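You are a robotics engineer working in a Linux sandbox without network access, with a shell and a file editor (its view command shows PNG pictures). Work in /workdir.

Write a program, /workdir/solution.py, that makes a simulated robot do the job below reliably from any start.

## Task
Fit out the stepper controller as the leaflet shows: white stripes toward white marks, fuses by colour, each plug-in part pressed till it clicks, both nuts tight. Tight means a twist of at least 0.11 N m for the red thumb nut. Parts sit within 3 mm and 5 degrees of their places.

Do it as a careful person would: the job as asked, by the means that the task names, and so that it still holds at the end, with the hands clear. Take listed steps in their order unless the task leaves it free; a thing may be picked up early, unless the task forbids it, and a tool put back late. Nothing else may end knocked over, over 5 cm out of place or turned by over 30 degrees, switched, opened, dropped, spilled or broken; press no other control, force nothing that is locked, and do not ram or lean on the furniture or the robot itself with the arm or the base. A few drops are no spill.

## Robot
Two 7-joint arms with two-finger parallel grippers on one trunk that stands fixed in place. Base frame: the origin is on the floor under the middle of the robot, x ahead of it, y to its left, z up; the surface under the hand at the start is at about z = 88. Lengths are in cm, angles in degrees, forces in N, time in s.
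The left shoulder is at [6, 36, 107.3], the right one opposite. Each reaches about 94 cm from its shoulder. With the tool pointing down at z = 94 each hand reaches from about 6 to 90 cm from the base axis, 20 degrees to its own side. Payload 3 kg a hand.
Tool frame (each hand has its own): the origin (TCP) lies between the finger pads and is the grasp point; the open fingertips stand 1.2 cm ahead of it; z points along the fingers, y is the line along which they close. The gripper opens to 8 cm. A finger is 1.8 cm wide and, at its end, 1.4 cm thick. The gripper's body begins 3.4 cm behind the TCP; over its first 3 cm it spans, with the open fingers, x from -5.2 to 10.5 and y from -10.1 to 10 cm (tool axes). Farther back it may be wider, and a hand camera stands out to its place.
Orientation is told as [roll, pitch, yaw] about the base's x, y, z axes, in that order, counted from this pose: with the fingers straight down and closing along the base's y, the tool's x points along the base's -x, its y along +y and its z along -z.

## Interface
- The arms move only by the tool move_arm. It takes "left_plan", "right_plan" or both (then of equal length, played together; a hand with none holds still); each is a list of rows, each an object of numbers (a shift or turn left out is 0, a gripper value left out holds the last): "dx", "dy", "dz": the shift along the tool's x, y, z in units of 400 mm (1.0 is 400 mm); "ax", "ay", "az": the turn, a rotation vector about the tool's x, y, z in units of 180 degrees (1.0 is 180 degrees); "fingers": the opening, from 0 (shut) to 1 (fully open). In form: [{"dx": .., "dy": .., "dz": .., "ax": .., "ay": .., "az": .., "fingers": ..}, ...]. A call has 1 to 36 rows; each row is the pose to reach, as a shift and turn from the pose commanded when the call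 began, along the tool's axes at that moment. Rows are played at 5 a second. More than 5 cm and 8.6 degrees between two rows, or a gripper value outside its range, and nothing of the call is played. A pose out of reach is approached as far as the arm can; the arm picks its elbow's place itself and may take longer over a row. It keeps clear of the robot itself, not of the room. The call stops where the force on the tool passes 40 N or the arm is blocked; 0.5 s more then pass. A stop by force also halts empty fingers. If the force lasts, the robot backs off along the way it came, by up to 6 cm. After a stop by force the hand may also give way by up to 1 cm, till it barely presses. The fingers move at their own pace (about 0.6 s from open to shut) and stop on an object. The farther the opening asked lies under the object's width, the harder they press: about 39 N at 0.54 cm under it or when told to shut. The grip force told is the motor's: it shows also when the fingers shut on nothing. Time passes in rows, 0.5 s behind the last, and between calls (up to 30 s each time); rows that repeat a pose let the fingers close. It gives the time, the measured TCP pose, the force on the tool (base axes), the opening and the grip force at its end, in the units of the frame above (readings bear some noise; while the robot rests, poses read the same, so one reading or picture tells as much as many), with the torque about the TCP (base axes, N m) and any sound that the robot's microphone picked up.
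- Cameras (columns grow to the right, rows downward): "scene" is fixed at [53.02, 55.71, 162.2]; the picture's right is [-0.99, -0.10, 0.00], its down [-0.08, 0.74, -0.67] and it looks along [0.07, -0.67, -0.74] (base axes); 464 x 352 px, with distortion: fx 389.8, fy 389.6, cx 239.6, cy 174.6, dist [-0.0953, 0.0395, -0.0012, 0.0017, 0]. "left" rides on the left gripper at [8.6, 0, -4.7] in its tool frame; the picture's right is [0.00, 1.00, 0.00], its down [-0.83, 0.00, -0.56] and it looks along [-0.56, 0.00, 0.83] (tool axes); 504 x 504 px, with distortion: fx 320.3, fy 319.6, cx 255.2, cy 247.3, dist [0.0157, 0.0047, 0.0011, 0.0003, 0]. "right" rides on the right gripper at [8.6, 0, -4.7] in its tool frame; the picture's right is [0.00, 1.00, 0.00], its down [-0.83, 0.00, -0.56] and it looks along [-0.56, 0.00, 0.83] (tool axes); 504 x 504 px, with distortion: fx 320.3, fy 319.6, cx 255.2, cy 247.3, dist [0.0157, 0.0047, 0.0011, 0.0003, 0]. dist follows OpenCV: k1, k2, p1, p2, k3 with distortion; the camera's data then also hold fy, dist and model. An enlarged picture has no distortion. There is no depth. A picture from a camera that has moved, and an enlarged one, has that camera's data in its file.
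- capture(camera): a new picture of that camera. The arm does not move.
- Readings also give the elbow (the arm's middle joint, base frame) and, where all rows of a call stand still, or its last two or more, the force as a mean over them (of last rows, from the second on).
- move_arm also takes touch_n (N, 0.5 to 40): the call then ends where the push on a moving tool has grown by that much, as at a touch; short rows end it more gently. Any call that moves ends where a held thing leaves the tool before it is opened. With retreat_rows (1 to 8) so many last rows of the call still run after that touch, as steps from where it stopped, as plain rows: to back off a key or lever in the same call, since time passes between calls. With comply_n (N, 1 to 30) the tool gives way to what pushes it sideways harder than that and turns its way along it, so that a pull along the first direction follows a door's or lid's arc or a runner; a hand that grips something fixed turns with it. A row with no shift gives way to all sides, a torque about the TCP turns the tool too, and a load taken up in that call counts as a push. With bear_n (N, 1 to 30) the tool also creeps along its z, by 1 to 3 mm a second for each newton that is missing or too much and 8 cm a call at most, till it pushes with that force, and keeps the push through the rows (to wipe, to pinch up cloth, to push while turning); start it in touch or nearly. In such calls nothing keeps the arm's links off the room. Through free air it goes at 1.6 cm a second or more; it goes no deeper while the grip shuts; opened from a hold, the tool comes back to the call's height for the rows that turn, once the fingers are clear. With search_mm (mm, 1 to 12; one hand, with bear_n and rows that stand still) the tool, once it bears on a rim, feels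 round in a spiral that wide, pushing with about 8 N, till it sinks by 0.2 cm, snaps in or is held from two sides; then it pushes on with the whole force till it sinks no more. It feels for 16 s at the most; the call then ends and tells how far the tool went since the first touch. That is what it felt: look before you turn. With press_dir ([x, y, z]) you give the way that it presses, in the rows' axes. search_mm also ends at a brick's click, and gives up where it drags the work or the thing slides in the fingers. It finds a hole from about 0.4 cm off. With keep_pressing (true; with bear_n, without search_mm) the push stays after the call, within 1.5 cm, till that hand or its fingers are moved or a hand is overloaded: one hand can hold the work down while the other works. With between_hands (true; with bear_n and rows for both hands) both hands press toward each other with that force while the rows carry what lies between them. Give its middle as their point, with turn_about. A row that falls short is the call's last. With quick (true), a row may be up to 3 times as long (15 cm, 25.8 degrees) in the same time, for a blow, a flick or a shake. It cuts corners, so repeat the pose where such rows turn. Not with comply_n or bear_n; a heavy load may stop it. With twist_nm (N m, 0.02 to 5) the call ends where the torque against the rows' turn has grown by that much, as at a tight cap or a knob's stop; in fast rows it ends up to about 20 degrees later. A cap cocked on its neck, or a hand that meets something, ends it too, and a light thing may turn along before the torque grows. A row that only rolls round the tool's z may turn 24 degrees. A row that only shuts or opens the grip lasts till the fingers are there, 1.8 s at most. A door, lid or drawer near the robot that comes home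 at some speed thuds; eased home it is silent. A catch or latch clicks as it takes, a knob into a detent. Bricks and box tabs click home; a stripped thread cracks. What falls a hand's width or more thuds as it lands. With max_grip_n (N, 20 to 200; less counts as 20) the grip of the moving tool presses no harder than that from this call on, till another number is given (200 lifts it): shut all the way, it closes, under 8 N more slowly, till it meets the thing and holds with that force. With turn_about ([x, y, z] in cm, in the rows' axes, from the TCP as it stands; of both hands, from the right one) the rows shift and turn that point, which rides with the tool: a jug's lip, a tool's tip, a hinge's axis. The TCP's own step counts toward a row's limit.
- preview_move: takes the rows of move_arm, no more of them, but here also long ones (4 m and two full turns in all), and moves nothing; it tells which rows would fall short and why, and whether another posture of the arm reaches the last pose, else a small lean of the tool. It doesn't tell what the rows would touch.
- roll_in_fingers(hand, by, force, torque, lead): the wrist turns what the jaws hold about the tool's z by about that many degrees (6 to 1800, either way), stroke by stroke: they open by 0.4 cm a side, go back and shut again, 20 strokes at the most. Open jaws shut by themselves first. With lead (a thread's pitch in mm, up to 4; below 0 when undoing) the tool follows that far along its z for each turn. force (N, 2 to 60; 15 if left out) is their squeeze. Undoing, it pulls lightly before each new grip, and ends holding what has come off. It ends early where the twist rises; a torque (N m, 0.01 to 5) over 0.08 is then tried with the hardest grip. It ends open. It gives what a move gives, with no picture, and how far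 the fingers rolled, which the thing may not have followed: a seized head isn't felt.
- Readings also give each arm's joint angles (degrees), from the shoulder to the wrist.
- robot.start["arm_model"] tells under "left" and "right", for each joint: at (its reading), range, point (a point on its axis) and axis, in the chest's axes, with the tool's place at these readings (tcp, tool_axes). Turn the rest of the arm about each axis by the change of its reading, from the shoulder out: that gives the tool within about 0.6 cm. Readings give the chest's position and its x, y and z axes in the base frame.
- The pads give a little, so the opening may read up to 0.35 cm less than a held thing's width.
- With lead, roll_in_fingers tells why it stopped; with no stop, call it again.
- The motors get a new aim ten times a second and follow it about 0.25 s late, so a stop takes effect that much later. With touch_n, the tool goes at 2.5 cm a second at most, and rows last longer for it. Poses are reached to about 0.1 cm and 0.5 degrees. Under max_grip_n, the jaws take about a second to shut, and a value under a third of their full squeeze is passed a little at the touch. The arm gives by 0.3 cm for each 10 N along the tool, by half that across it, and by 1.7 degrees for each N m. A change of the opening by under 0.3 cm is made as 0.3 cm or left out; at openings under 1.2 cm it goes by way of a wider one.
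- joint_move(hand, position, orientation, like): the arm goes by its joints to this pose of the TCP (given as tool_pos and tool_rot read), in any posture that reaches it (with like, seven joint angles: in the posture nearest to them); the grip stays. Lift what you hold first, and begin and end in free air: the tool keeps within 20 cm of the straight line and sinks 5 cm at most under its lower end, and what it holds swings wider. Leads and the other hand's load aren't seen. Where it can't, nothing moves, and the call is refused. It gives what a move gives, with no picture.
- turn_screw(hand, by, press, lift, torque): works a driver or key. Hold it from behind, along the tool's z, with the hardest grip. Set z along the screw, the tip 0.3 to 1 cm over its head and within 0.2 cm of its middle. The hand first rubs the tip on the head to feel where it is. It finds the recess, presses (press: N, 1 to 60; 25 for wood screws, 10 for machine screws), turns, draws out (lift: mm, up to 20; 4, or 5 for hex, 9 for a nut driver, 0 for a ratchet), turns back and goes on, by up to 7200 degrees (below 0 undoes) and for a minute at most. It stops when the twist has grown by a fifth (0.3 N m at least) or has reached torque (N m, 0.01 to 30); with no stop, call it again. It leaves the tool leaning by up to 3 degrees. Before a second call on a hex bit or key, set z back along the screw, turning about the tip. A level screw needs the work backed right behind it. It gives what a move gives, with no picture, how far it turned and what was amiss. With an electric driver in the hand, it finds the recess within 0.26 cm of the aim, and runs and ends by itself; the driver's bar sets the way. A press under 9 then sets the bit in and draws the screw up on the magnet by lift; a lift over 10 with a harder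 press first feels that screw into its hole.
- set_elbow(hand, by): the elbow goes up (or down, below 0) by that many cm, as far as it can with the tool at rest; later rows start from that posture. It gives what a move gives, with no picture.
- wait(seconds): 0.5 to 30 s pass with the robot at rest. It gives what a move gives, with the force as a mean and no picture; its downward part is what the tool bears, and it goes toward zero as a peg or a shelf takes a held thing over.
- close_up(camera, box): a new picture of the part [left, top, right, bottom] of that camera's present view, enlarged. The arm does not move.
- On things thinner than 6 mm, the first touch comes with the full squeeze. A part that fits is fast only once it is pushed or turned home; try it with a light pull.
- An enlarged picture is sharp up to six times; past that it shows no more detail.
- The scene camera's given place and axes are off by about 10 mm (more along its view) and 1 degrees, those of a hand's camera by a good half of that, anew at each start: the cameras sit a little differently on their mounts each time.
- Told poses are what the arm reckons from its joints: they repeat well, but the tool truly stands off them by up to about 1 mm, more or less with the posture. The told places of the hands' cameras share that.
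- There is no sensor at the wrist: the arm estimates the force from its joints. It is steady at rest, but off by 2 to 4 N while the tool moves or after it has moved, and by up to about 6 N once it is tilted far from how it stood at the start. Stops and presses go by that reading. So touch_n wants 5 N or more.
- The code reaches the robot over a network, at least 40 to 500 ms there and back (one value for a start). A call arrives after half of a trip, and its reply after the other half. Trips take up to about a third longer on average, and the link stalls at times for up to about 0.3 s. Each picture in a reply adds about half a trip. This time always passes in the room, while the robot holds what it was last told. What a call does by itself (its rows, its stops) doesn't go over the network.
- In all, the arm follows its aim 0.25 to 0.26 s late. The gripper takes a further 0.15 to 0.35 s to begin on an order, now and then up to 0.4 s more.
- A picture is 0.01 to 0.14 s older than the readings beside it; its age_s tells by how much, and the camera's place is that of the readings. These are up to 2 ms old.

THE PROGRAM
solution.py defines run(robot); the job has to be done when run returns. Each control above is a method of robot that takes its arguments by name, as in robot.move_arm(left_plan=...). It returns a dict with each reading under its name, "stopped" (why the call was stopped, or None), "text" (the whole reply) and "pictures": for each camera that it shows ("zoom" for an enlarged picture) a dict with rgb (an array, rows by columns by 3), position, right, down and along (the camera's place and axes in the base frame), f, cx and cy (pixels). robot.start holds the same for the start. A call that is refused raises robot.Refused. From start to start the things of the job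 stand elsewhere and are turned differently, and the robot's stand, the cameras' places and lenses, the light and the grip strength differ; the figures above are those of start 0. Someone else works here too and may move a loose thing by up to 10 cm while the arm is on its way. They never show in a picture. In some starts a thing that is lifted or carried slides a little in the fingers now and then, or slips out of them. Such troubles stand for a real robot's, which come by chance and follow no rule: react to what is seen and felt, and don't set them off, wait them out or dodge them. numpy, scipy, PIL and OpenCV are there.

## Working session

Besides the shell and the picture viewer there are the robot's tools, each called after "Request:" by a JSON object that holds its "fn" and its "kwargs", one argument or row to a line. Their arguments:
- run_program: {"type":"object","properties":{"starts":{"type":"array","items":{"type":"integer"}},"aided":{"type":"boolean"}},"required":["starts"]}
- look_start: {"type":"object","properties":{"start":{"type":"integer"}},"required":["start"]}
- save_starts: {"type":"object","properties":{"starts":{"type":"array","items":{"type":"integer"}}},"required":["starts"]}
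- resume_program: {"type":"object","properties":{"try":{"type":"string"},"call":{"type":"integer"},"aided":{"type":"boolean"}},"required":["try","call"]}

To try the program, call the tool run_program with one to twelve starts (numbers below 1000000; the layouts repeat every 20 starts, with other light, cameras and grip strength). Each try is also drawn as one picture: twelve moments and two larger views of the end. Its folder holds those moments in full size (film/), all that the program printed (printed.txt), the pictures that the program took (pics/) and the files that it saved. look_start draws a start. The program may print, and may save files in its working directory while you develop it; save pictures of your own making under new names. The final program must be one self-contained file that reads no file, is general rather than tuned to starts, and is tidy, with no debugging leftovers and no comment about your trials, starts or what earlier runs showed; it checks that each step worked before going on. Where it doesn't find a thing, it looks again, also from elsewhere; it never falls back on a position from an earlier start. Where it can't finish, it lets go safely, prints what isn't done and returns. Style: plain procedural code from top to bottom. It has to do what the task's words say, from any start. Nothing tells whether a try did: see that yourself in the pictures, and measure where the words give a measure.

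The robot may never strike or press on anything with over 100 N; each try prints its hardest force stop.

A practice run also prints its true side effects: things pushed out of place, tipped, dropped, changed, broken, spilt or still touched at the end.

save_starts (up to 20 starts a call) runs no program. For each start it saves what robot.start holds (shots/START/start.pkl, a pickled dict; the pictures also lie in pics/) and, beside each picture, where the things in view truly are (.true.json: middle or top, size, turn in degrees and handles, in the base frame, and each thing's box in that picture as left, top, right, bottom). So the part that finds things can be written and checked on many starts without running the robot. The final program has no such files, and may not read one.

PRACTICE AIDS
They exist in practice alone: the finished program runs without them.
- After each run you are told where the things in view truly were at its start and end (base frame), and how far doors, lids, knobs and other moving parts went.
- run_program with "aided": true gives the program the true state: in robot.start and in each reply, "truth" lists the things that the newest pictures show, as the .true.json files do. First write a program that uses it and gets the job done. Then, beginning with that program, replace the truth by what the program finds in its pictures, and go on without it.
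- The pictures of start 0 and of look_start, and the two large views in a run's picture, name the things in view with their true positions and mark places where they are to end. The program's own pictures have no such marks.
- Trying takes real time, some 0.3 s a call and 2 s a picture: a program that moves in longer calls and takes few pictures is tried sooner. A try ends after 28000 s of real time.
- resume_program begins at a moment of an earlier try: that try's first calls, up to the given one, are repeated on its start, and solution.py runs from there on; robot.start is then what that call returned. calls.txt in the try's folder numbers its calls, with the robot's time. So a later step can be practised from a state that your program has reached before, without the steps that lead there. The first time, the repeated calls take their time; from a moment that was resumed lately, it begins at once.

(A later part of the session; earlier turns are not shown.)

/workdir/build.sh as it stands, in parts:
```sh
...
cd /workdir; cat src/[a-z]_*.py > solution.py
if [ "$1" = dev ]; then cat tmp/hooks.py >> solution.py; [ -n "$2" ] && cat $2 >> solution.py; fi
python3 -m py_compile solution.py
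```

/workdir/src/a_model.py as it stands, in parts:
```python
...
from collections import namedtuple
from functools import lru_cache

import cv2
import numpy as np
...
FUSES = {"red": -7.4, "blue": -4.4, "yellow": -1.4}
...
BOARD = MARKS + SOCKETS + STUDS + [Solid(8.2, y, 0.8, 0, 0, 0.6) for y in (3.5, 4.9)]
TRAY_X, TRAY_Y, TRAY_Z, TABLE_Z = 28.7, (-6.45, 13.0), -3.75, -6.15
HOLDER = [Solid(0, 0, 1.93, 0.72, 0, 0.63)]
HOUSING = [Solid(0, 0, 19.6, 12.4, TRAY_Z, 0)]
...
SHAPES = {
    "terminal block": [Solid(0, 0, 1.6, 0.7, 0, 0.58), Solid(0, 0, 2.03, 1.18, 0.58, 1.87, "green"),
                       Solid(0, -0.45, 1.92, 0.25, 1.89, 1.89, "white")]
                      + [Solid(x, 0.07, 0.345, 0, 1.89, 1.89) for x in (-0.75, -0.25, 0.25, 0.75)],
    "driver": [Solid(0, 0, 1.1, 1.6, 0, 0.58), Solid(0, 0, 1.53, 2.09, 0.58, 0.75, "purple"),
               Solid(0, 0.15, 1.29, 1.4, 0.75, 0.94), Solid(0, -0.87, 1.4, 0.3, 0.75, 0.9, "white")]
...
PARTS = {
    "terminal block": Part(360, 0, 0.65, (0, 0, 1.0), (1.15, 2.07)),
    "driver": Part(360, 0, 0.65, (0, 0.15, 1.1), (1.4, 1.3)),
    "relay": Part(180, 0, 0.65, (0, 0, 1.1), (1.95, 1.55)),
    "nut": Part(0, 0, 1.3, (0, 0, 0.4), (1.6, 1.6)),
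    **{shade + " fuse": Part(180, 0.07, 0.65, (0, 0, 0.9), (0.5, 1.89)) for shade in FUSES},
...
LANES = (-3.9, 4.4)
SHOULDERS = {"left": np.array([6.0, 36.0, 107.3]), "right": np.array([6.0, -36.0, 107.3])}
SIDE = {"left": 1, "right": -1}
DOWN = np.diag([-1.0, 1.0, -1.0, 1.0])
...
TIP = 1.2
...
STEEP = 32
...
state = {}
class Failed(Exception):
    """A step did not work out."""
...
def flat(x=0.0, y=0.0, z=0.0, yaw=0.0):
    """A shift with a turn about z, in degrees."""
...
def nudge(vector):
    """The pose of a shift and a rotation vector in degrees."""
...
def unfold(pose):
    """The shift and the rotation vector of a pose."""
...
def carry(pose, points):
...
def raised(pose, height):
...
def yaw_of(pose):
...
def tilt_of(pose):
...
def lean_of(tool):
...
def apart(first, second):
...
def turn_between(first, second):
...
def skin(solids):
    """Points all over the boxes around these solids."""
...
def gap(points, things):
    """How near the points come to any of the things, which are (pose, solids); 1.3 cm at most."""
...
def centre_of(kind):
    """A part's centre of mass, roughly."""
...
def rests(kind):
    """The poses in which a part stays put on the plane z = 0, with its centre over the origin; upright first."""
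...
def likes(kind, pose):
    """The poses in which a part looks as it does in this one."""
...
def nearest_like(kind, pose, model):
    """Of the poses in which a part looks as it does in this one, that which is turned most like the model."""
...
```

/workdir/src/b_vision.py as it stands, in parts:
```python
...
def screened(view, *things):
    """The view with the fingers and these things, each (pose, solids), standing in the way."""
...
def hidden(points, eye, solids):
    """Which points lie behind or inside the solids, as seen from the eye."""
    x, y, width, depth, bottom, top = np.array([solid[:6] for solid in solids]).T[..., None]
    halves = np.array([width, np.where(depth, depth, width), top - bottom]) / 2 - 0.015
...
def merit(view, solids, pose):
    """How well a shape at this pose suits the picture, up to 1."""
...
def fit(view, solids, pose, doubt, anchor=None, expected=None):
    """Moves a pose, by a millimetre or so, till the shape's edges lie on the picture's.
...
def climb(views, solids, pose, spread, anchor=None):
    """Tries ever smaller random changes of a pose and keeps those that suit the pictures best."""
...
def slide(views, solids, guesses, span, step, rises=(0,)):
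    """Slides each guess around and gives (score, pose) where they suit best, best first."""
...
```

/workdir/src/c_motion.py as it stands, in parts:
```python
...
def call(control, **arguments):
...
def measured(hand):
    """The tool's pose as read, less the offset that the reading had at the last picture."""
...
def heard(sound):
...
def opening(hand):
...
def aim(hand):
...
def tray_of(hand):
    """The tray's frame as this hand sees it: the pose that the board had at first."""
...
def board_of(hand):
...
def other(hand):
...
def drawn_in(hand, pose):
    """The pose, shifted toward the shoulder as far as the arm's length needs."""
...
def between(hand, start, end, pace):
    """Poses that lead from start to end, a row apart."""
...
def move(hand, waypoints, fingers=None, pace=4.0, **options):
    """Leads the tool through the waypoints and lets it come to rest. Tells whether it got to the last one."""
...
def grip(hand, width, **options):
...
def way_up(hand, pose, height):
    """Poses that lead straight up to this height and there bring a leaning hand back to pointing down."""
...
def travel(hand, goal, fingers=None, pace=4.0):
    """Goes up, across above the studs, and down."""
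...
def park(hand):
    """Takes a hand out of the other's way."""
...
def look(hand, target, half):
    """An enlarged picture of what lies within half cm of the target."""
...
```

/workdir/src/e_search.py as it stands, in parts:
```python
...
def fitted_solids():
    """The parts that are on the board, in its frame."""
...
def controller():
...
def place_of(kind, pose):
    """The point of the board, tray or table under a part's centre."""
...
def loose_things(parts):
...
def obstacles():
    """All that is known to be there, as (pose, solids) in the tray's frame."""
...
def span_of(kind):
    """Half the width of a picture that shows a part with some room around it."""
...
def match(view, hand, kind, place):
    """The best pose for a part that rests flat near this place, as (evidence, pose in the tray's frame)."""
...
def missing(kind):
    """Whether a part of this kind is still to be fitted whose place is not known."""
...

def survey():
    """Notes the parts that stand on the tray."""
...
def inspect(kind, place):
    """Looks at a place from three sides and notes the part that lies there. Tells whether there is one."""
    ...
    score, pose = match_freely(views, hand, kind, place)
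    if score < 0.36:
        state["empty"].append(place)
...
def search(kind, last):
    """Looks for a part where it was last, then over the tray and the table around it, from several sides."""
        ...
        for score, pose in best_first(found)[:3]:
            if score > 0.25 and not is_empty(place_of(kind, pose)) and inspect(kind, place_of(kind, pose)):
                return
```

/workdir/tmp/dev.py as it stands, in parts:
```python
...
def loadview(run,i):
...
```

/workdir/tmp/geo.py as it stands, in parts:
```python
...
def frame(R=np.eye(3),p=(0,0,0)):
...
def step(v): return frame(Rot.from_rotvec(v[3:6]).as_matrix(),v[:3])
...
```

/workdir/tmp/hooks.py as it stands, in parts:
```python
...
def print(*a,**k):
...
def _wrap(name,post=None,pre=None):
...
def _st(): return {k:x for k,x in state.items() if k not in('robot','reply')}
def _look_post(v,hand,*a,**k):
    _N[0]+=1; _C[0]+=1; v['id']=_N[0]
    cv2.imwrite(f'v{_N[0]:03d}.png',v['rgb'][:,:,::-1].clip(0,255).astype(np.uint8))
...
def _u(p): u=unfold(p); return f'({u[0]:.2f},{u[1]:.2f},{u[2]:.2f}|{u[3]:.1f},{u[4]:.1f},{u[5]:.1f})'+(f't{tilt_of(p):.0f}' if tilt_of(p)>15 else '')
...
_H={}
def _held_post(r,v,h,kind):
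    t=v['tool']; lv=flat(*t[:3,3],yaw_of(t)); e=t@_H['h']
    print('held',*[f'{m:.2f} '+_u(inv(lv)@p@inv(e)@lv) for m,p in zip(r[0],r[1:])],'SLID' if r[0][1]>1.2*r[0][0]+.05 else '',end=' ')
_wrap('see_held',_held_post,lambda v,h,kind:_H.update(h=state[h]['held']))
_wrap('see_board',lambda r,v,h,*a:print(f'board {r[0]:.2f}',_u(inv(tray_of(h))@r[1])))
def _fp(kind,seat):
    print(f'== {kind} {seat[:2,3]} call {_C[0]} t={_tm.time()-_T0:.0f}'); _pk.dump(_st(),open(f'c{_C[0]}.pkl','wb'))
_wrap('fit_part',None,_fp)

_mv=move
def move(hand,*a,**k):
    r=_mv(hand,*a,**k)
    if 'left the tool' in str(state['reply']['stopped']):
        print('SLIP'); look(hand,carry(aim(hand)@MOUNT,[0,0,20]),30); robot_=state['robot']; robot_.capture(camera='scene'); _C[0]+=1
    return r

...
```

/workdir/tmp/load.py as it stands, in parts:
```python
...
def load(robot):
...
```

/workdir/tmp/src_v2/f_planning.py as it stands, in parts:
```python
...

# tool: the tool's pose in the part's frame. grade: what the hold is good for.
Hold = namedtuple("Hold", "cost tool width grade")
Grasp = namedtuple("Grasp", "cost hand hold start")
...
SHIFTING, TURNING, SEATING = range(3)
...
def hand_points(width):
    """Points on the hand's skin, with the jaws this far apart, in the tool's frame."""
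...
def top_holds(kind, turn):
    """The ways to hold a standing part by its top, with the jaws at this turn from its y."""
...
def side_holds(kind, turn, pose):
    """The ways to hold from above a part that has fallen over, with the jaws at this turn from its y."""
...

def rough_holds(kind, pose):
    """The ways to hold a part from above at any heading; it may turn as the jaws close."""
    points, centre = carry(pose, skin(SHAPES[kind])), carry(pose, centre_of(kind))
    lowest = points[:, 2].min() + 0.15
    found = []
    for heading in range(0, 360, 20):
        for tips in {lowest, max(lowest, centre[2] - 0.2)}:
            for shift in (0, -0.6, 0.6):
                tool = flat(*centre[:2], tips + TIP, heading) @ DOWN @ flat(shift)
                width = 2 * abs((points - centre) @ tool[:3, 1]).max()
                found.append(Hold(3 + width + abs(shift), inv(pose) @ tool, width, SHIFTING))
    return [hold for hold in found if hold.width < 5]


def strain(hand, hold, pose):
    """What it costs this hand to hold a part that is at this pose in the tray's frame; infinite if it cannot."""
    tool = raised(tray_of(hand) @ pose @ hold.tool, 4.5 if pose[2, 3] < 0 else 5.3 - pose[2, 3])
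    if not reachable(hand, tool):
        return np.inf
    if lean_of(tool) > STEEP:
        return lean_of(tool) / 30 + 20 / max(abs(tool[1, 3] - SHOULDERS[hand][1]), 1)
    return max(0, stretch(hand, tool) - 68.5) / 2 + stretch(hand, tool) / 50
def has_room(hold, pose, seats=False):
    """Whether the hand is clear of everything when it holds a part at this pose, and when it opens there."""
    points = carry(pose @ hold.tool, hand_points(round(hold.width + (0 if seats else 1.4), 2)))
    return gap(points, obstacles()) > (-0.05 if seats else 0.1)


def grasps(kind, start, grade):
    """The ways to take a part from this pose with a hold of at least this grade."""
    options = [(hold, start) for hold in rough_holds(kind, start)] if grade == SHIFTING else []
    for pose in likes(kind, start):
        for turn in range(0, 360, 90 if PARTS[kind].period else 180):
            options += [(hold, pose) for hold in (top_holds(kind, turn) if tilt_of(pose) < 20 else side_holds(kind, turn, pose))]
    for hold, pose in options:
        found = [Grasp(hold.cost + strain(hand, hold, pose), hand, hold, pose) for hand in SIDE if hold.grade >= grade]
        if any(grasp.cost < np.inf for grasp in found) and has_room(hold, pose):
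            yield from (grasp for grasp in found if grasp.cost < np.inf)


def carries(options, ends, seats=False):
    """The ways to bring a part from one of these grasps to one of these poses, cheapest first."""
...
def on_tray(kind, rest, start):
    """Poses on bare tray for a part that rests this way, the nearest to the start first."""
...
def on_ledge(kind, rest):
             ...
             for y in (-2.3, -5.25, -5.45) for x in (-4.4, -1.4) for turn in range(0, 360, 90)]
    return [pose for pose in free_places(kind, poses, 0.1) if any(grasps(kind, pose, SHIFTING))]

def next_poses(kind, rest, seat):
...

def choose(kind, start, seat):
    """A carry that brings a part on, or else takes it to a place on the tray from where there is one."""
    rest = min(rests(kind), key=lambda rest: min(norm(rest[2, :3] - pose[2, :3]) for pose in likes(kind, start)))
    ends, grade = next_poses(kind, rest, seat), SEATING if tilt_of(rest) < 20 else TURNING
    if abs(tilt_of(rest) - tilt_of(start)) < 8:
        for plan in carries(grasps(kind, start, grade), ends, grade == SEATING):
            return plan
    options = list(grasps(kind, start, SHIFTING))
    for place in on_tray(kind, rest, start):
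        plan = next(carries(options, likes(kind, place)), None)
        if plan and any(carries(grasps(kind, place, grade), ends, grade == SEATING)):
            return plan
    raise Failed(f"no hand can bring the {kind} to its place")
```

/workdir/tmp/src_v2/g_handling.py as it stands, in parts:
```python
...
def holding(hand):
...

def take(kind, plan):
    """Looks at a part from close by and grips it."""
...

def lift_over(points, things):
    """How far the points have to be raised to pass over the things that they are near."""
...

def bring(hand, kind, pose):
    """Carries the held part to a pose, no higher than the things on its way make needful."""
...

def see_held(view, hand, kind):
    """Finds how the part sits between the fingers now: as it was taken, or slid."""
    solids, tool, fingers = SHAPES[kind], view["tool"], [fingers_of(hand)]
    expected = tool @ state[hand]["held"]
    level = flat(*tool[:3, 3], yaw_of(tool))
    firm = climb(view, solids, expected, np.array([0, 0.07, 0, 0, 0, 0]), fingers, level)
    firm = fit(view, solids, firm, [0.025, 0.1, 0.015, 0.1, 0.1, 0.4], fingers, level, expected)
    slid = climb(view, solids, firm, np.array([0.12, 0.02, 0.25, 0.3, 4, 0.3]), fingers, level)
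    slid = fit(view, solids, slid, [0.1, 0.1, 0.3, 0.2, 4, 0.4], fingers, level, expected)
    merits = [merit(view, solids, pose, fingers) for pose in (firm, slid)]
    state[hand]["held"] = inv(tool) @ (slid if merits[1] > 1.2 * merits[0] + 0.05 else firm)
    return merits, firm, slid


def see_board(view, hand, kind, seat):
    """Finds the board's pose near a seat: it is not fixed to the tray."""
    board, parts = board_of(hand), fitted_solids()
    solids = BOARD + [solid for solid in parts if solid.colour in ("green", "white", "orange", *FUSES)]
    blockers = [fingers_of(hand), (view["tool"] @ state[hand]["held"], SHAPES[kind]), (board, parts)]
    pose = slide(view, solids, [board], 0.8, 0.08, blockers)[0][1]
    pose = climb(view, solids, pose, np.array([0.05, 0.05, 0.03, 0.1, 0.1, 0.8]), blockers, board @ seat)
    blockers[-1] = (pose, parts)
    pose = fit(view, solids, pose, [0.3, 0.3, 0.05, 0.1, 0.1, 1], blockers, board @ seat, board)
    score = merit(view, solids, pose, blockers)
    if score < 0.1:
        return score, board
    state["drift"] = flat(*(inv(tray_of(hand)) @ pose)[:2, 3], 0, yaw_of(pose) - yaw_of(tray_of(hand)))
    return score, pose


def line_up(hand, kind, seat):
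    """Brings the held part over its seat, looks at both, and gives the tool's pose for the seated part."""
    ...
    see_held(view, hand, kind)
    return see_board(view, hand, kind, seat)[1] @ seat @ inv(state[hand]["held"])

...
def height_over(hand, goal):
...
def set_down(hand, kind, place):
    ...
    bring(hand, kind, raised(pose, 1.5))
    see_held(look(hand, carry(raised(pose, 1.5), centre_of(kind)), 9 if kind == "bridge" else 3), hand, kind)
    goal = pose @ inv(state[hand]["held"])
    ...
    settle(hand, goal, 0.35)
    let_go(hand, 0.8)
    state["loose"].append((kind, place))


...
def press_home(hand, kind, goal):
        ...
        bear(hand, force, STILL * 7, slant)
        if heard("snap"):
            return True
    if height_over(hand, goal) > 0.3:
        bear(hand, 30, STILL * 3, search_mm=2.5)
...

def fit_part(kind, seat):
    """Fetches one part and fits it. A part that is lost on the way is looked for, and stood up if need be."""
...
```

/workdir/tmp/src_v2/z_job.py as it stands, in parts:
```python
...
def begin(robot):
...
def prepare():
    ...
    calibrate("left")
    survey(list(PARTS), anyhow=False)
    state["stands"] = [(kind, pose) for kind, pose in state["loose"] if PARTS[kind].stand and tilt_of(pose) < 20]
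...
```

View /workdir/tmp/m.png

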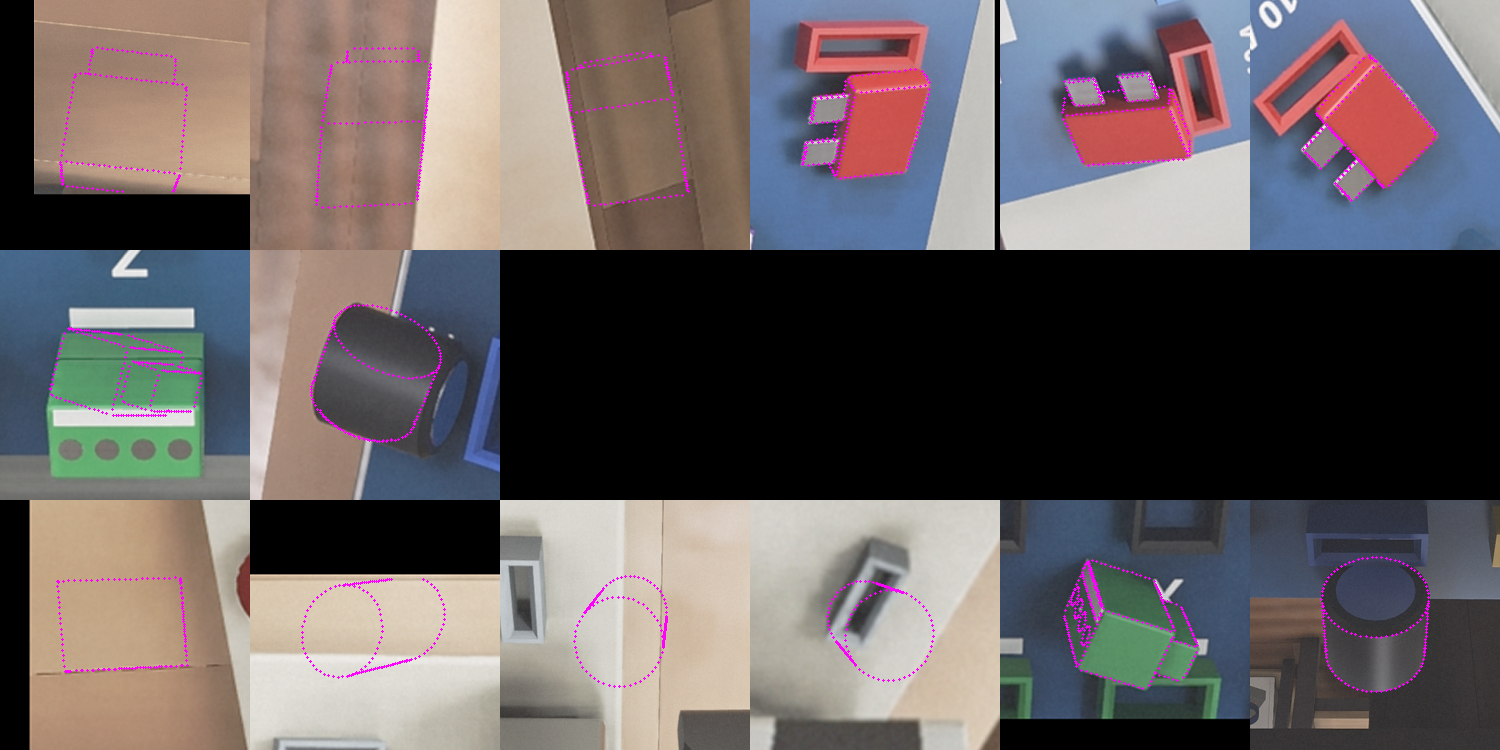

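```bash
cd /workdir; python3 - <<'E'
def rep(a,b):
    global s
    assert s.count(a)==1,(s.count(a),a)
    s=s.replace(a,b)
p='src/e_search.py'; s=open(p).read()
rep('if score < 0.36:','if score < 0.3:')
open(p,'w').write(s)

p='src/f_planning.py'; s=open(p).read()
rep('''# tool: the tool's pose in the part's frame. grade: what the hold is good for.
Hold = namedtuple("Hold", "cost tool width grade")''','''# tool: the tool's pose in the part's frame. grade: what the hold is good for. spare: how much wider the jaws open.
Hold = namedtuple("Hold", "cost tool width grade spare", defaults=[1.2])''')
a=s.index('def rough_holds('); b=s.index('def strain(')
s=s[:a]+'''def rough_holds(kind, pose):
    """The ways to hold a part from above at any heading; it may turn as the jaws close."""
    points, centre = carry(pose, skin(SHAPES[kind])), carry(pose, centre_of(kind))
    lowest = points[:, 2].min() + 0.15
    found = []
    for tips in np.arange(lowest, max(centre[2] + 0.35, points[:, 2].max() - 0.55), 0.25):
        for heading in range(0, 360, 15):
            for shift in (0, -0.5, 0.5, -0.9, 0.9):
                tool = flat(*centre[:2], tips + TIP, heading) @ DOWN @ flat(shift)
                local = carry(inv(tool), points)
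                across = local[(abs(local[:, 0]) < 1.2) & (local[:, 2] < TIP + 0.3), 1]
                if len(across) and np.ptp(across) < 5:
                    tool = inv(pose) @ tool @ flat(y=(across.max() + across.min()) / 2)
                    cost = 3 + np.ptp(across) + 2 * abs(shift) + 3 * max(0, tips - centre[2] + 0.3)
                    found += [Hold(cost + 1.2 - spare, tool, np.ptp(across), SHIFTING, spare) for spare in (1.2, 0.5)]
    return found


'''+s[b:]
rep('''        return lean_of(tool) / 30 + 20 / max(abs(tool[1, 3] - SHOULDERS[hand][1]), 1)''','''        return lean_of(tool) / 30 + abs(abs(tool[1, 3] - SHOULDERS[hand][1]) - 30) / 10''')
rep('''    points = carry(pose @ hold.tool, hand_points(round(hold.width + (0 if seats else 1.4), 2)))
    return gap(points, obstacles()) > (-0.05 if seats else 0.1)''','''    points = carry(pose @ hold.tool, hand_points(round(hold.width + (0 if seats else hold.spare + 0.15), 1)))
    holders = [(stand, HOLDER) for kind, stand in state["stands"] if "fuse" in kind]
    return gap(points, obstacles() + holders) > (-0.05 if seats else 0.1)''')
a=s.index('def grasps('); b=s.index('def carries(')
s=s[:a]+'''def grasps(kind, start, grade):
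    """The ways to take a part from this pose with a hold of at least this grade, the better holds first."""
    options = [(hold, start) for hold in rough_holds(kind, start)] if grade == SHIFTING else []
    for pose in likes(kind, start):
        for turn in range(0, 360, 90 if PARTS[kind].period else 180):
            options += [(hold, pose) for hold in (top_holds(kind, turn) if tilt_of(pose) < 20 else side_holds(kind, turn, pose))]
    for hold, pose in sorted(options, key=lambda option: option[0].cost):
        found = [Grasp(hold.cost + strain(hand, hold, pose), hand, hold, pose) for hand in SIDE if hold.grade >= grade]
        if any(grasp.cost < np.inf for grasp in found) and has_room(hold, pose):
            yield from (grasp for grasp in found if grasp.cost < np.inf)


'''+s[b:]
rep('''if any(grasps(kind, pose, SHIFTING))]''','''if any(grasps(kind, pose, TURNING))]''')
a=s.index('def choose(')
s=s[:a]+'''def choose(kind, start, seat):
    """A carry that brings a part on, or else takes it to a place on the tray from where there is one."""
    slope, rest = min(((norm(rest[2, :3] - pose[2, :3]), rest) for rest in rests(kind) for pose in likes(kind, start)),
                      key=lambda item: item[0])
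    ends, grade = next_poses(kind, rest, seat), SEATING if tilt_of(rest) < 20 else TURNING
    if slope < 0.14:
        for plan in carries(grasps(kind, start, grade), ends, grade == SEATING):
            return plan
    options = list(islice(grasps(kind, start, SHIFTING), 300))
    if slope > 0.3:
        rest = flat(*-carry(start, centre_of(kind))[:2], -carry(start, skin(SHAPES[kind]))[:, 2].min()) @ start
    for place in on_tray(kind, rest, start):
        plan = next(carries(options, likes(kind, place)), None)
        if plan and (slope > 0.3 or any(carries(grasps(kind, place, grade), ends, grade == SEATING))):
            return plan
    raise Failed(f"no hand can bring the {kind} to its place")


'''
open(p,'w').write(s)
p='src/a_model.py'; s=open(p).read()
rep('from functools import lru_cache\n','from functools import lru_cache\nfrom itertools import islice\n')
open(p,'w').write(s)

p='src/g_handling.py'; s=open(p).read()
a=s.index('def take('); b=s.index('def lift_over(')
s=s[:a]+'''def second_look(hand, kind, pose):
    """The pose of a standing part as seen from close by, if it is still where it was."""
    middle = carry(tray_of(hand) @ pose, np.add(centre_of(kind), [PARTS[kind].hold[0] / 2, 0, 0]))
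    score, seen = match(look(hand, middle, span_of(kind)), hand, kind, place_of(kind, pose))
    seen = nearest_like(kind, seen, pose)
    if score < 0.2 or apart(seen, pose) > 0.6 or turn_between(seen, pose) > 16:
        raise Failed(f"the {kind} is not where it was seen")
    return seen


def take(kind, plan):
    """Grips a part."""
    hand, hold, pose = plan.hand, plan.hold, plan.start
    park(other(hand))
    travel(hand, raised(tray_of(hand) @ pose @ hold.tool, 4.5), hold.width + hold.spare)
    if tilt_of(pose) < 8 and abs(pose[2, 3] - place_of(kind, pose)[2] - PARTS[kind].stand) < 0.2:
        pose = second_look(hand, kind, pose)
    tool = tray_of(hand) @ pose @ hold.tool
    if move(hand, [raised(tool, 2.5)]):
        move(hand, [tool], touch_n=8)
    if height_over(hand, tool) > 0.35:
        raise Failed(f"the fingers met something on their way down to the {kind}")
    least = hold.width - 0.32 if hold.grade == SEATING else min(hold.width / 2.5, 0.3)
    if not least < grip(hand, 0) < hold.width + 0.3:
        let_go(hand, hold.width + hold.spare - opening(hand))
        raise Failed(f"the {kind} was not between the fingers as it should be")
    state[hand]["held"] = inv(hold.tool)


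'''+s[b:]
a=s.index('def bring('); b=s.index('def see_held(')
s=s[:a]+'''def arch(hand, kind, stops):
    """Poses that lead the held part by these stops, no higher than the things on its way make needful."""
    points = np.vstack([hand_points(opening(hand)), carry(state[hand]["held"], skin(SHAPES[kind]))])
    things = [(state["drift"], controller())] + [item for item in loose_things(state["loose"]) if tilt_of(item[0]) < 20]
    tray, route = tray_of(hand), [aim(hand)]
    for stop in stops:
        route += between(hand, route[-1], stop, 1.6)
    route = [drawn_in(hand, raised(step, tray[2, 3] + 4 - step[2, 3])) for step in route]
    heights = maximum_filter([step[2, 3] + lift_over(carry(inv(tray) @ step, points), things) for step in route], 3)
    heights[[0, -1]] = np.maximum(heights[[0, -1]], [aim(hand)[2, 3], stops[-1][2, 3]])
    count = np.arange(len(route))
    heights = (heights - 1.8 * abs(count - count[:, None])).max(1)
    return [raised(step, height - step[2, 3]) for step, height in zip(route, heights)]


def bring(hand, kind, pose):
    """Carries the held part to a pose by the lowest way: straight, or along a lane that passes the studs."""
    goal, tray = pose @ inv(state[hand]["held"]), tray_of(hand)
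    if max(lean_of(aim(hand)), lean_of(goal)) > STEEP:
        return travel(hand, goal, pace=2.5)
    local = inv(tray) @ goal
    ends = np.clip([(inv(tray) @ aim(hand))[0, 3], local[0, 3]], -12.5, 12.5)
    ways = [[]] + [[tray @ flat(x - local[0, 3], y - local[1, 3]) @ local for x in ends] for y in LANES]
    route = min((arch(hand, kind, [*way, goal]) for way in ways),
                key=lambda route: sum((step[2, 3] - tray[2, 3] - TRAY_Z) ** 4 for step in route))
    if not move(hand, [*route, goal], pace=2.5):
        raise Failed(f"the {hand} hand did not get the {kind} to where it was sent")


'''+s[b:]
a=s.index('def see_held('); b=s.index('def line_up(')
s=s[:a]+'''def see_held(view, hand, kind):
    """Finds how the part sits between the fingers now: as it was taken, or slid."""
    view, solids, tool = screened(view), SHAPES[kind], view["tool"]
    expected = tool @ state[hand]["held"]
    level = flat(*tool[:3, 3], yaw_of(tool))
    firm = climb([view], solids, expected, np.array([0, 0.07, 0, 0, 0, 0]), level)
    firm = fit(view, solids, firm, [0.025, 0.1, 0.015, 0.1, 0.1, 0.4], level, expected)
    slid = climb([view], solids, firm, np.array([0.12, 0.02, 0.25, 0.3, 4, 0.3]), level)
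    slid = fit(view, solids, slid, [0.1, 0.1, 0.3, 0.2, 4, 0.4], level, expected)
    has_slid = merit(view, solids, slid) > 1.2 * merit(view, solids, firm) + 0.05
    state[hand]["held"] = inv(tool) @ (slid if has_slid else firm)


def see_board(view, hand, kind, seat):
    """Finds the board's pose near a seat: it is not fixed to the tray."""
    board, parts = board_of(hand), fitted_solids()
    solids = BOARD + [solid for solid in parts if solid.colour in ("green", "white", "orange", *FUSES)]
    held = (view["tool"] @ state[hand]["held"], SHAPES[kind])
    view = screened(view, held, (board, parts + HOUSING))
    pose = slide([view], solids, [board], 0.8, 0.08)[0][1]
    pose = climb([view], solids, pose, np.array([0.05, 0.05, 0.03, 0.1, 0.1, 0.8]), board @ seat)
    view = screened(view, held, (pose, parts + HOUSING))
    pose = fit(view, solids, pose, [0.3, 0.3, 0.05, 0.1, 0.1, 1], board @ seat, board)
    if merit(view, solids, pose) < 0.1:
        return board
    state["drift"] = flat(*(inv(tray_of(hand)) @ pose)[:2, 3], 0, yaw_of(pose) - yaw_of(tray_of(hand)))
    return pose


'''+s[b:]
rep('return see_board(view, hand, kind, seat)[1] @ seat','return see_board(view, hand, kind, seat) @ seat')
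rep('''    see_held(look(hand, carry(raised(pose, 1.5), centre_of(kind)), 9 if kind == "bridge" else 3), hand, kind)''','''    see_held(look(hand, carry(raised(pose, 1.5), centre_of(kind)), span_of(kind)), hand, kind)''')
rep('''    let_go(hand, 0.8)
    state["loose"].append((kind, place))
''','''    let_go(hand, 0.8)
    inspect(kind, place_of(kind, place))
''')
rep('''        if heard("snap"):
            return True
    if height_over''','''        if heard("snap") or height_over(hand, goal) > PARTS[kind].entry + 0.5:
            return heard("snap")
    if height_over''')
a=s.index('def fit_part(')
s=s[:a]+'''def pick(kind, seat, last):
    """Takes a part of this kind off the list of the loose ones and gives its pose, after a search if need be."""
    if missing(kind):
        search(kind, last)
    choices = [k for k, (name, _) in enumerate(state["loose"]) if name == kind]
    if not choices:
        raise Failed(f"no {kind} was found")
    nearest = min(choices, key=lambda k: apart(state["loose"][k][1], seat) - 10 * state["loose"][k][1][2, 3])
    return state["loose"].pop(nearest)[1]


def fit_part(kind, seat):
    """Fetches one part and fits it. A part that is lost on the way is looked for, and stood up if need be."""
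    last, troubles, state["empty"] = seat[:2, 3], [], []
    for _ in range(14):
        plan = choose(kind, pick(kind, seat, last), state["drift"] @ seat)
        try:
            take(kind, plan)
            if plan.seats:
                return install(plan.hand, kind, inv(state["drift"]) @ plan.end)
            last = plan.end[:2, 3]
            set_down(plan.hand, kind, plan.end)
        except Failed as trouble:
            print("Trying again:", trouble)
            troubles.append(str(trouble))
            if holding(plan.hand):
                set_down(plan.hand, kind, plan.start)
            state[plan.hand]["held"] = None
            last = (inv(tray_of(plan.hand)) @ aim(plan.hand))[:2, 3]
            if troubles.count(str(trouble)) > 3:
                break
    raise Failed(f"the {kind} could not be fitted")


'''
open(p,'w').write(s)
p='src/z_job.py'; s=open(p).read()
rep('survey(list(PARTS), anyhow=False)','survey()')
open(p,'w').write(s)
E
cat tmp/plan_test.py
```

```text
exec(open('/workdir/tmp/dev.py').read())
def u(p): a=unfold(p); return f'({a[0]:.1f},{a[1]:.1f},{a[2]:.1f}|t{tilt_of(p):.0f} y{yaw_of(p):.0f})'
import re
def show(p): 
    T=tray_of(p.hand)
    return f'{p.hand[0]} L{lean_of(p.start@p.hold.tool):.0f}>{lean_of(p.end@p.hold.tool):.0f} to {u(p.end)}'
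rng=np.random.default_rng(int(sys.argv[1]))
for run in sys.argv[2:]:
    d=glob.glob(f'/workdir/runs/{run}*')[0]
    cs=sorted(glob.glob(d+'/c*.pkl'),key=lambda f:int(re.findall(r'c(\d+)\.pkl',f)[0]))
    for n in (4,14,16,18,19,1,7):
        kind,seat=STEPS[n]; seat=flat(*seat)
        for ri,rest in enumerate(rests(kind)):
            state.clear(); state.update(pickle.load(open(cs[0],'rb'))); state['stands']=[(k,p) for k,p in state['loose'] if PARTS[k].stand]
            state['loose']=pickle.load(open(cs[n],'rb'))['loose']; state['done']=n
            k=[k for k,(nm,_) in enumerate(state['loose']) if nm==kind][0]; home=state['loose'].pop(k)[1]
            if ri==0 and 'fuse' in kind: continue
            while True:
                start=flat(np.sign(home[0,3])*rng.uniform(12,26),rng.uniform(-4,9),TRAY_Z,rng.uniform(0,360))@rest
                if list(free_places(kind,[start],0.3)): break
            s=f'{kind[:6]} {u(start)}:'; t=time.time()
            try:
                for _ in range(8):
                    p=choose(kind,start,seat); s+=' | '+show(p)
                    if p.seats: break
                    start=p.end
            except Failed as e: s+=' FAILED'
            print(s,f'{time.time()-t:.0f}s',flush=True)
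```

```bash
cd /workdir; python3 - <<'E'
def rep(a,b):
    global s
    assert s.count(a)>=1,(s.count(a),a)
    s=s.replace(a,b)
p='src/g_handling.py'; s=open(p).read()
rep('parts + HOUSING','parts')
rep('''    if not choices:
        raise Failed(f"no {kind} was found")
''','')
open(p,'w').write(s)
p='src/b_vision.py'; s=open(p).read()
rep('np.array([solid[:6] for solid in solids]).T[..., None]','np.reshape([solid[:6] for solid in solids], (-1, 6)).T[..., None]')
open(p,'w').write(s)
p='src/e_search.py'; s=open(p).read()
rep('''and inspect(kind, place_of(kind, pose)):
                return
''','''and inspect(kind, place_of(kind, pose)):
                return
    raise Failed(f"no {kind} was found")
''')
open(p,'w').write(s)

p='tmp/hooks.py'; s=open(p).read()
a=s.index('_H={}'); b=s.index('def _fp(')
s=s[:a]+'''_H={}
def _held_post(r,v,h,kind):
    t=v['tool']; lv=flat(*t[:3,3],yaw_of(t)); e=t@_H['h']; p=t@state[h]['held']; d=unfold(inv(lv)@p@inv(e)@lv)
    print('held',f'{merit(screened(v),SHAPES[kind],p):.2f}',_u(nudge(d)),'SLID' if abs(d[2])>.06 or abs(d[4])>1 else '',end=' ')
_wrap('see_held',_held_post,lambda v,h,kind:_H.update(h=state[h]['held']))
def _board_post(r,v,h,kind,seat):
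    m=merit(screened(v,(v['tool']@state[h]['held'],SHAPES[kind]),(r,fitted_solids())),BOARD,r)
    print(f'board {m:.2f}',_u(inv(tray_of(h))@r),'j3',state['reply'][h+'_joint angles'][2])
_wrap('see_board',_board_post)
def _mf_post(r,vs,h,kind,place):
    c=carry(r[1],centre_of(kind))
    print(f'INSPECT {kind} {r[0]:.2f} at',place,'c',c,_u(r[1]),f't={_tm.time()-_T0:.0f}')
_wrap('match_freely',_mf_post)
'''+s[b:]
s=s.replace('''def _look_post(v,hand,*a,**k):
''','''_CAP=4500
class _Over(BaseException): pass
_run=run
def run(robot):
    try: _run(robot)
    except _Over: print('Not done: TIME CAP')
def _look_post(v,hand,*a,**k):
    if _tm.time()-_T0>_CAP: raise _Over()
''')
s=s.replace('''    r=_mv(hand,*a,**k)
''','''    r=_mv(hand,*a,**k)
    if not r and not state['reply']['stopped'] and 'bear_n' not in k:
        print('SHORT',hand,unfold(inv(a[0][-1])@measured(hand)),state['reply'][hand+'_joint angles'])
''')
open(p,'w').write(s)
E
cat > tmp/x5.py <<'E'

def run(robot):
    import builtins
    P=builtins.print
    begin(robot)
    s=_pk.load(open('/workdir/runs/022_start61/v409.pkl','rb'))['state']
    for h in SIDE: state[h].update({k:s[h][k] for k in('tray','mount','gains','offset')}); state[h]['aim']=measured(h)
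    hand='right'
    def rep(tag,goal):
        m=unfold(inv(goal)@measured(hand)); P(tag,np.round(m,1).tolist(),np.round(state['reply'][hand+'_joint angles']).astype(int).tolist(),state['reply']['stopped'] or '')
    a=aim(hand); rep('start',a); P(state['reply']['left_tool_pos'],state['reply']['left_elbow'])
    hold=nudge([0,.38,1.85,-69.1,69.1,69.4])@inv(DOWN)
    end=tray_of(hand)@nudge([-4.64,-6,0,0,0,-179]); b=raised(end@hold,1.5); clear=tray_of(hand)[2,3]+6.4
    way=[*way_up(hand,a,clear),*way_up(hand,b,clear)[::-1],b]
    for k,w in enumerate(way): move(hand,[w],pace=2.5); rep(f'w{k}',w)
    for w in way[1:-1][::-1]: move(hand,[w],pace=2.5); rep('back',w)
    r=call('set_elbow',hand=hand,by=20); rep('elbow',way[1]); P(r['text'][:200])
    for k,w in enumerate(way[1:]): move(hand,[w],pace=2.5); rep(f'w{k}',w)
E
./build.sh dev tmp/x5.py; echo ok
```

```text
ok
```

Request:
{"fn": "resume_program", "kwargs": {
  "try": "022_start61",
  "call": 937
}}

```text
start 61: the program ran to its end; ended at 7094 s after 10 calls; force stops 16, the hardest at 42 N; side effects: controller relay1 is still touched; picture: runs/024_start61/film.png
truly, at the start (base frame, cm): controller base middle [69.1, -0.9, 94.6], turned -89.0 degrees; white pillar middle [73.6, 21.8, 91.9], turned -89.0 degrees; white pillar middle [74.4, -23.4, 91.9], turned -89.0 degrees; fan bridge middle [80.1, -0.7, 91.9], turned -89.0 degrees; purple motor driver middle [64.1, 12.4, 91.4], turned -89.0 degrees; green terminal block middle [68.7, 12.5, 91.4], turned -89.0 degrees; purple motor driver middle [64.0, 17.0, 91.4], turned 1.0 degrees; green terminal block middle [68.6, 17.1, 91.4], turned -89.0 degrees; purple motor driver middle [63.9, 21.6, 91.4], turned -89.0 degrees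; green terminal block middle [68.5, 21.7, 91.4], turned 1.0 degrees; purple motor driver middle [63.8, 26.2, 91.4], turned -179.0 degrees; green terminal block middle [68.4, 26.3, 91.4], turned -89.0 degrees; red fuse middle [64.6, -18.9, 91.4], turned -89.0 degrees; blue fuse middle [64.7, -23.5, 91.4], turned -89.0 degrees; yellow fuse middle [64.5, -14.3, 91.4], turned -89.0 degrees; orange relay middle [69.1, -14.3, 91.5], turned -89.0 degrees
truly, at the end (base frame, cm): controller base middle [68.6, -0.5, 94.6], turned -88.0 degrees; white pillar middle [73.6, 21.8, 91.9], turned -89.0 degrees; white pillar middle [74.4, -23.4, 91.9], turned -89.0 degrees; fan bridge middle [80.1, -0.7, 91.9], turned -89.0 degrees; purple motor driver middle [69.0, -5.6, 95.3], turned -88.0 degrees; green terminal block middle [73.0, -2.1, 95.3], turned -88.0 degrees; purple motor driver middle [68.9, -2.2, 95.3], turned -88.0 degrees; green terminal block middle [73.1, -5.5, 95.3], turned -88.0 degrees; purple motor driver middle [68.1, 2.4, 95.4], turned 92.0 degrees; green terminal block middle [68.6, 24.3, 91.0], turned -5.0 degrees; purple motor driver middle [68.6, 4.6, 95.3], turned -88.0 degrees; green terminal block middle [72.7, 4.7, 95.3], turned -88.0 degrees; red fuse middle [64.3, 6.7, 95.3], turned -88.0 degrees; yellow fuse middle [64.6, 0.7, 95.3], turned -88.0 degrees; orange relay middle [64.7, -2.5, 95.4], turned -88.0 degrees; orange relay middle [63.4, 3.7, 96.9], turned -88.0 degrees
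start [0.0, 0.0, 0.0, 0.0, -0.0, 0.0] [22, 35, -7, 90, 5, 54, -169] 
[35.97, 46.02, 116.22] [-4.41, 20.2, 133.92]
w0 [-0.0, -0.0, 0.0, 0.0, -0.0, 0.0] [23, 30, -9, 86, 5, 64, -168] 
w1 [-0.1, 0.0, 0.0, 0.1, 0.1, -0.1] [38, 28, -4, 88, 2, 64, -149] 
w2 [0.0, 0.0, 0.5, 0.3, 0.1, 0.1] [89, 33, -50, 116, -122, 45, -16] 
w3 [0.1, 0.0, 0.6, 0.3, 0.1, 0.1] [88, 37, -48, 116, -122, 46, -13] 
back [0.0, -0.0, 0.5, 0.2, 0.1, 0.1] [89, 33, -50, 116, -122, 45, -16] 
back [-0.1, 0.0, -0.0, 0.0, 0.1, -0.3] [38, 28, -4, 88, 2, 64, -149] 
elbow [-0.1, 0.0, -0.0, 0.0, 0.2, -0.3] [38, 28, -4, 88, 2, 64, -149] 
clock: 7087.2
left_tool_pos: [35.97, 46.02, 116.22]
left_tool_rot: [0.0, 0.1, -45.2]
left_contact_force: [0.7, 0.9, 1.5]
left_ft_torque: [-0.16, -0.05, 0.02]
left_gripper_width: 1.91
left_finger_force
w0 [-0.1, 0.0, -0.0, 0.0, 0.2, -0.3] [38, 28, -4, 88, 2, 64, -149] 
w1 [0.0, 0.0, 0.5, 0.2, -0.0, 0.1] [94, 37, -57, 116, -120, 41, -14] 
w2 [0.1, 0.0, 0.5, 0.1, -0.0, 0.1] [92, 41, -54, 115, -120, 42, -11]
```

```bash
cd /workdir; cat > tmp/q2.py <<'E'
exec(open('/workdir/tmp/dev.py').read())
for run,ids in (('022_start61',(2,5,9,12,100,200,400,405,406,407,408,409,410,411)),('022_start65',(2,5,9,12,39,40,41)),('022_start66',(5,12,50,60)),('022_start60',(5,12,50))):
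    for i in ids:
        v=loadview(run,i); print(run,i,v['hand'],unfold(state[v['hand']]['offset']))
E
python3 tmp/q2.py; python3 - <<'E'
import pickle,numpy as np,glob
from scipy.spatial.transform import Rotation as R
for f in sorted(glob.glob('/workdir/shots/*/start.pkl'))[:8]:
    s=pickle.load(open(f,'rb'))
    o=[]
    for h in('left','right'):
        Rm=R.from_euler('xyz',s[h+'_tool_rot'],degrees=True).as_matrix()@np.diag([-1,1,-1.])
        p=s['pictures'][h]; o+=[np.round(Rm.T@(np.array(p['position'])-s[h+'_tool_pos']),2),np.round(Rm.T@p['along'],3)]
    print(f.split('/')[-2],*o)
E
```

```text
022_start61 2 right [-0.208 -0.072  0.369 -0.078  0.089  0.061]
022_start61 5 right [-0.209 -0.01   0.374 -0.006  0.015  0.047]
022_start61 9 left [ 0.106 -0.132  0.142 -0.025  0.084  0.07 ]
022_start61 12 left [ 0.026  0.041  0.155  0.033  0.042 -0.034]
022_start61 100 right [-0.202 -0.015  0.351 -0.024  0.002  0.024]
022_start61 200 right [-0.266 -0.056  0.33  -0.002  0.088  0.038]
022_start61 400 right [-0.2   -0.016  0.385  0.012 -0.004  0.068]
022_start61 405 right [-0.187  0.019  0.366 -0.004  0.043  0.052]
022_start61 406 right [-0.162  0.002  0.344 -0.096 -0.007  0.002]
022_start61 407 right [-0.198 -0.013  0.353 -0.034  0.013  0.04 ]
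022_start61 408 right [-0.228 -0.075  0.381 -0.039  0.048 -0.016]
022_start61 409 right [-0.28   0.059  0.336  0.017  0.014  0.08 ]
022_start61 410 right [-0.198  0.005  0.349 -0.079 -0.006  0.005]
022_start61 411 right [-0.203  0.032  0.372 -0.083  0.014  0.077]
022_start65 2 right [-0.03  -0.001 -0.02   0.024 -0.1    0.019]
022_start65 5 right [-0.038 -0.014 -0.025  0.112 -0.032  0.043]
022_start65 9 left [ 0.022  0.1   -0.01   0.045 -0.073  0.069]
022_start65 12 left [ 0.146  0.025  0.015 -0.134  0.01   0.075]
022_start65 39 right [ 0.014 -0.061 -0.01   0.134  0.03   0.035]
022_start65 40 right [-0.031 -0.007 -0.003 -0.045  0.112  0.004]
022_start65 41 left [ 0.05  -0.117  0.057  0.027  0.105  0.097]
022_start66 5 right [ 0.006 -0.066 -0.019  0.021  0.038  0.084]
022_start66 12 left [0.064 0.124 0.065 0.062 0.004 0.063]
022_start66 50 left [ 0.159 -0.044  0.047 -0.035 -0.017  0.136]
022_start66 60 right [ 0.044 -0.067  0.002 -0.005 -0.021  0.077]
022_start60 5 right [ 0.052  0.008 -0.04   0.045 -0.067 -0.089]
022_start60 12 left [-0.039 -0.058  0.089 -0.072  0.011 -0.089]
022_start60 50 left [-0.056  0.119  0.059 -0.062  0.031 -0.098]
0 [ 8.53  0.03 -4.63] [-0.562  0.     0.827] [ 8.51 -0.02 -4.7 ] [-0.563  0.     0.827]
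1 [ 8.58 -0.09 -4.67] [-0.562 -0.001  0.827] [ 8.59 -0.02 -4.71] [-0.562  0.     0.827]
10 [ 8.5   0.14 -4.64] [-0.561 -0.     0.828] [ 8.55  0.04 -4.73] [-0.561 -0.001  0.828]
11 [ 8.42  0.04 -4.65] [-0.563 -0.     0.826] [ 8.51 -0.04 -4.7 ] [-0.563 -0.     0.826]
12 [ 8.67  0.04 -4.68] [-0.562  0.001  0.827] [ 8.58  0.02 -4.7 ] [-0.563  0.001  0.827]
13 [ 8.62  0.11 -4.65] [-0.562 -0.001  0.827] [ 8.59  0.06 -4.7 ] [-0.562 -0.     0.827]
14 [ 8.61  0.14 -4.64] [-0.563  0.001  0.827] [ 8.56  0.03 -4.69] [-0.563  0.001  0.827]
15 [ 8.65 -0.13 -4.63] [-0.562 -0.001  0.827] [ 8.62 -0.03 -4.7 ] [-0.562 -0.002  0.827]
```

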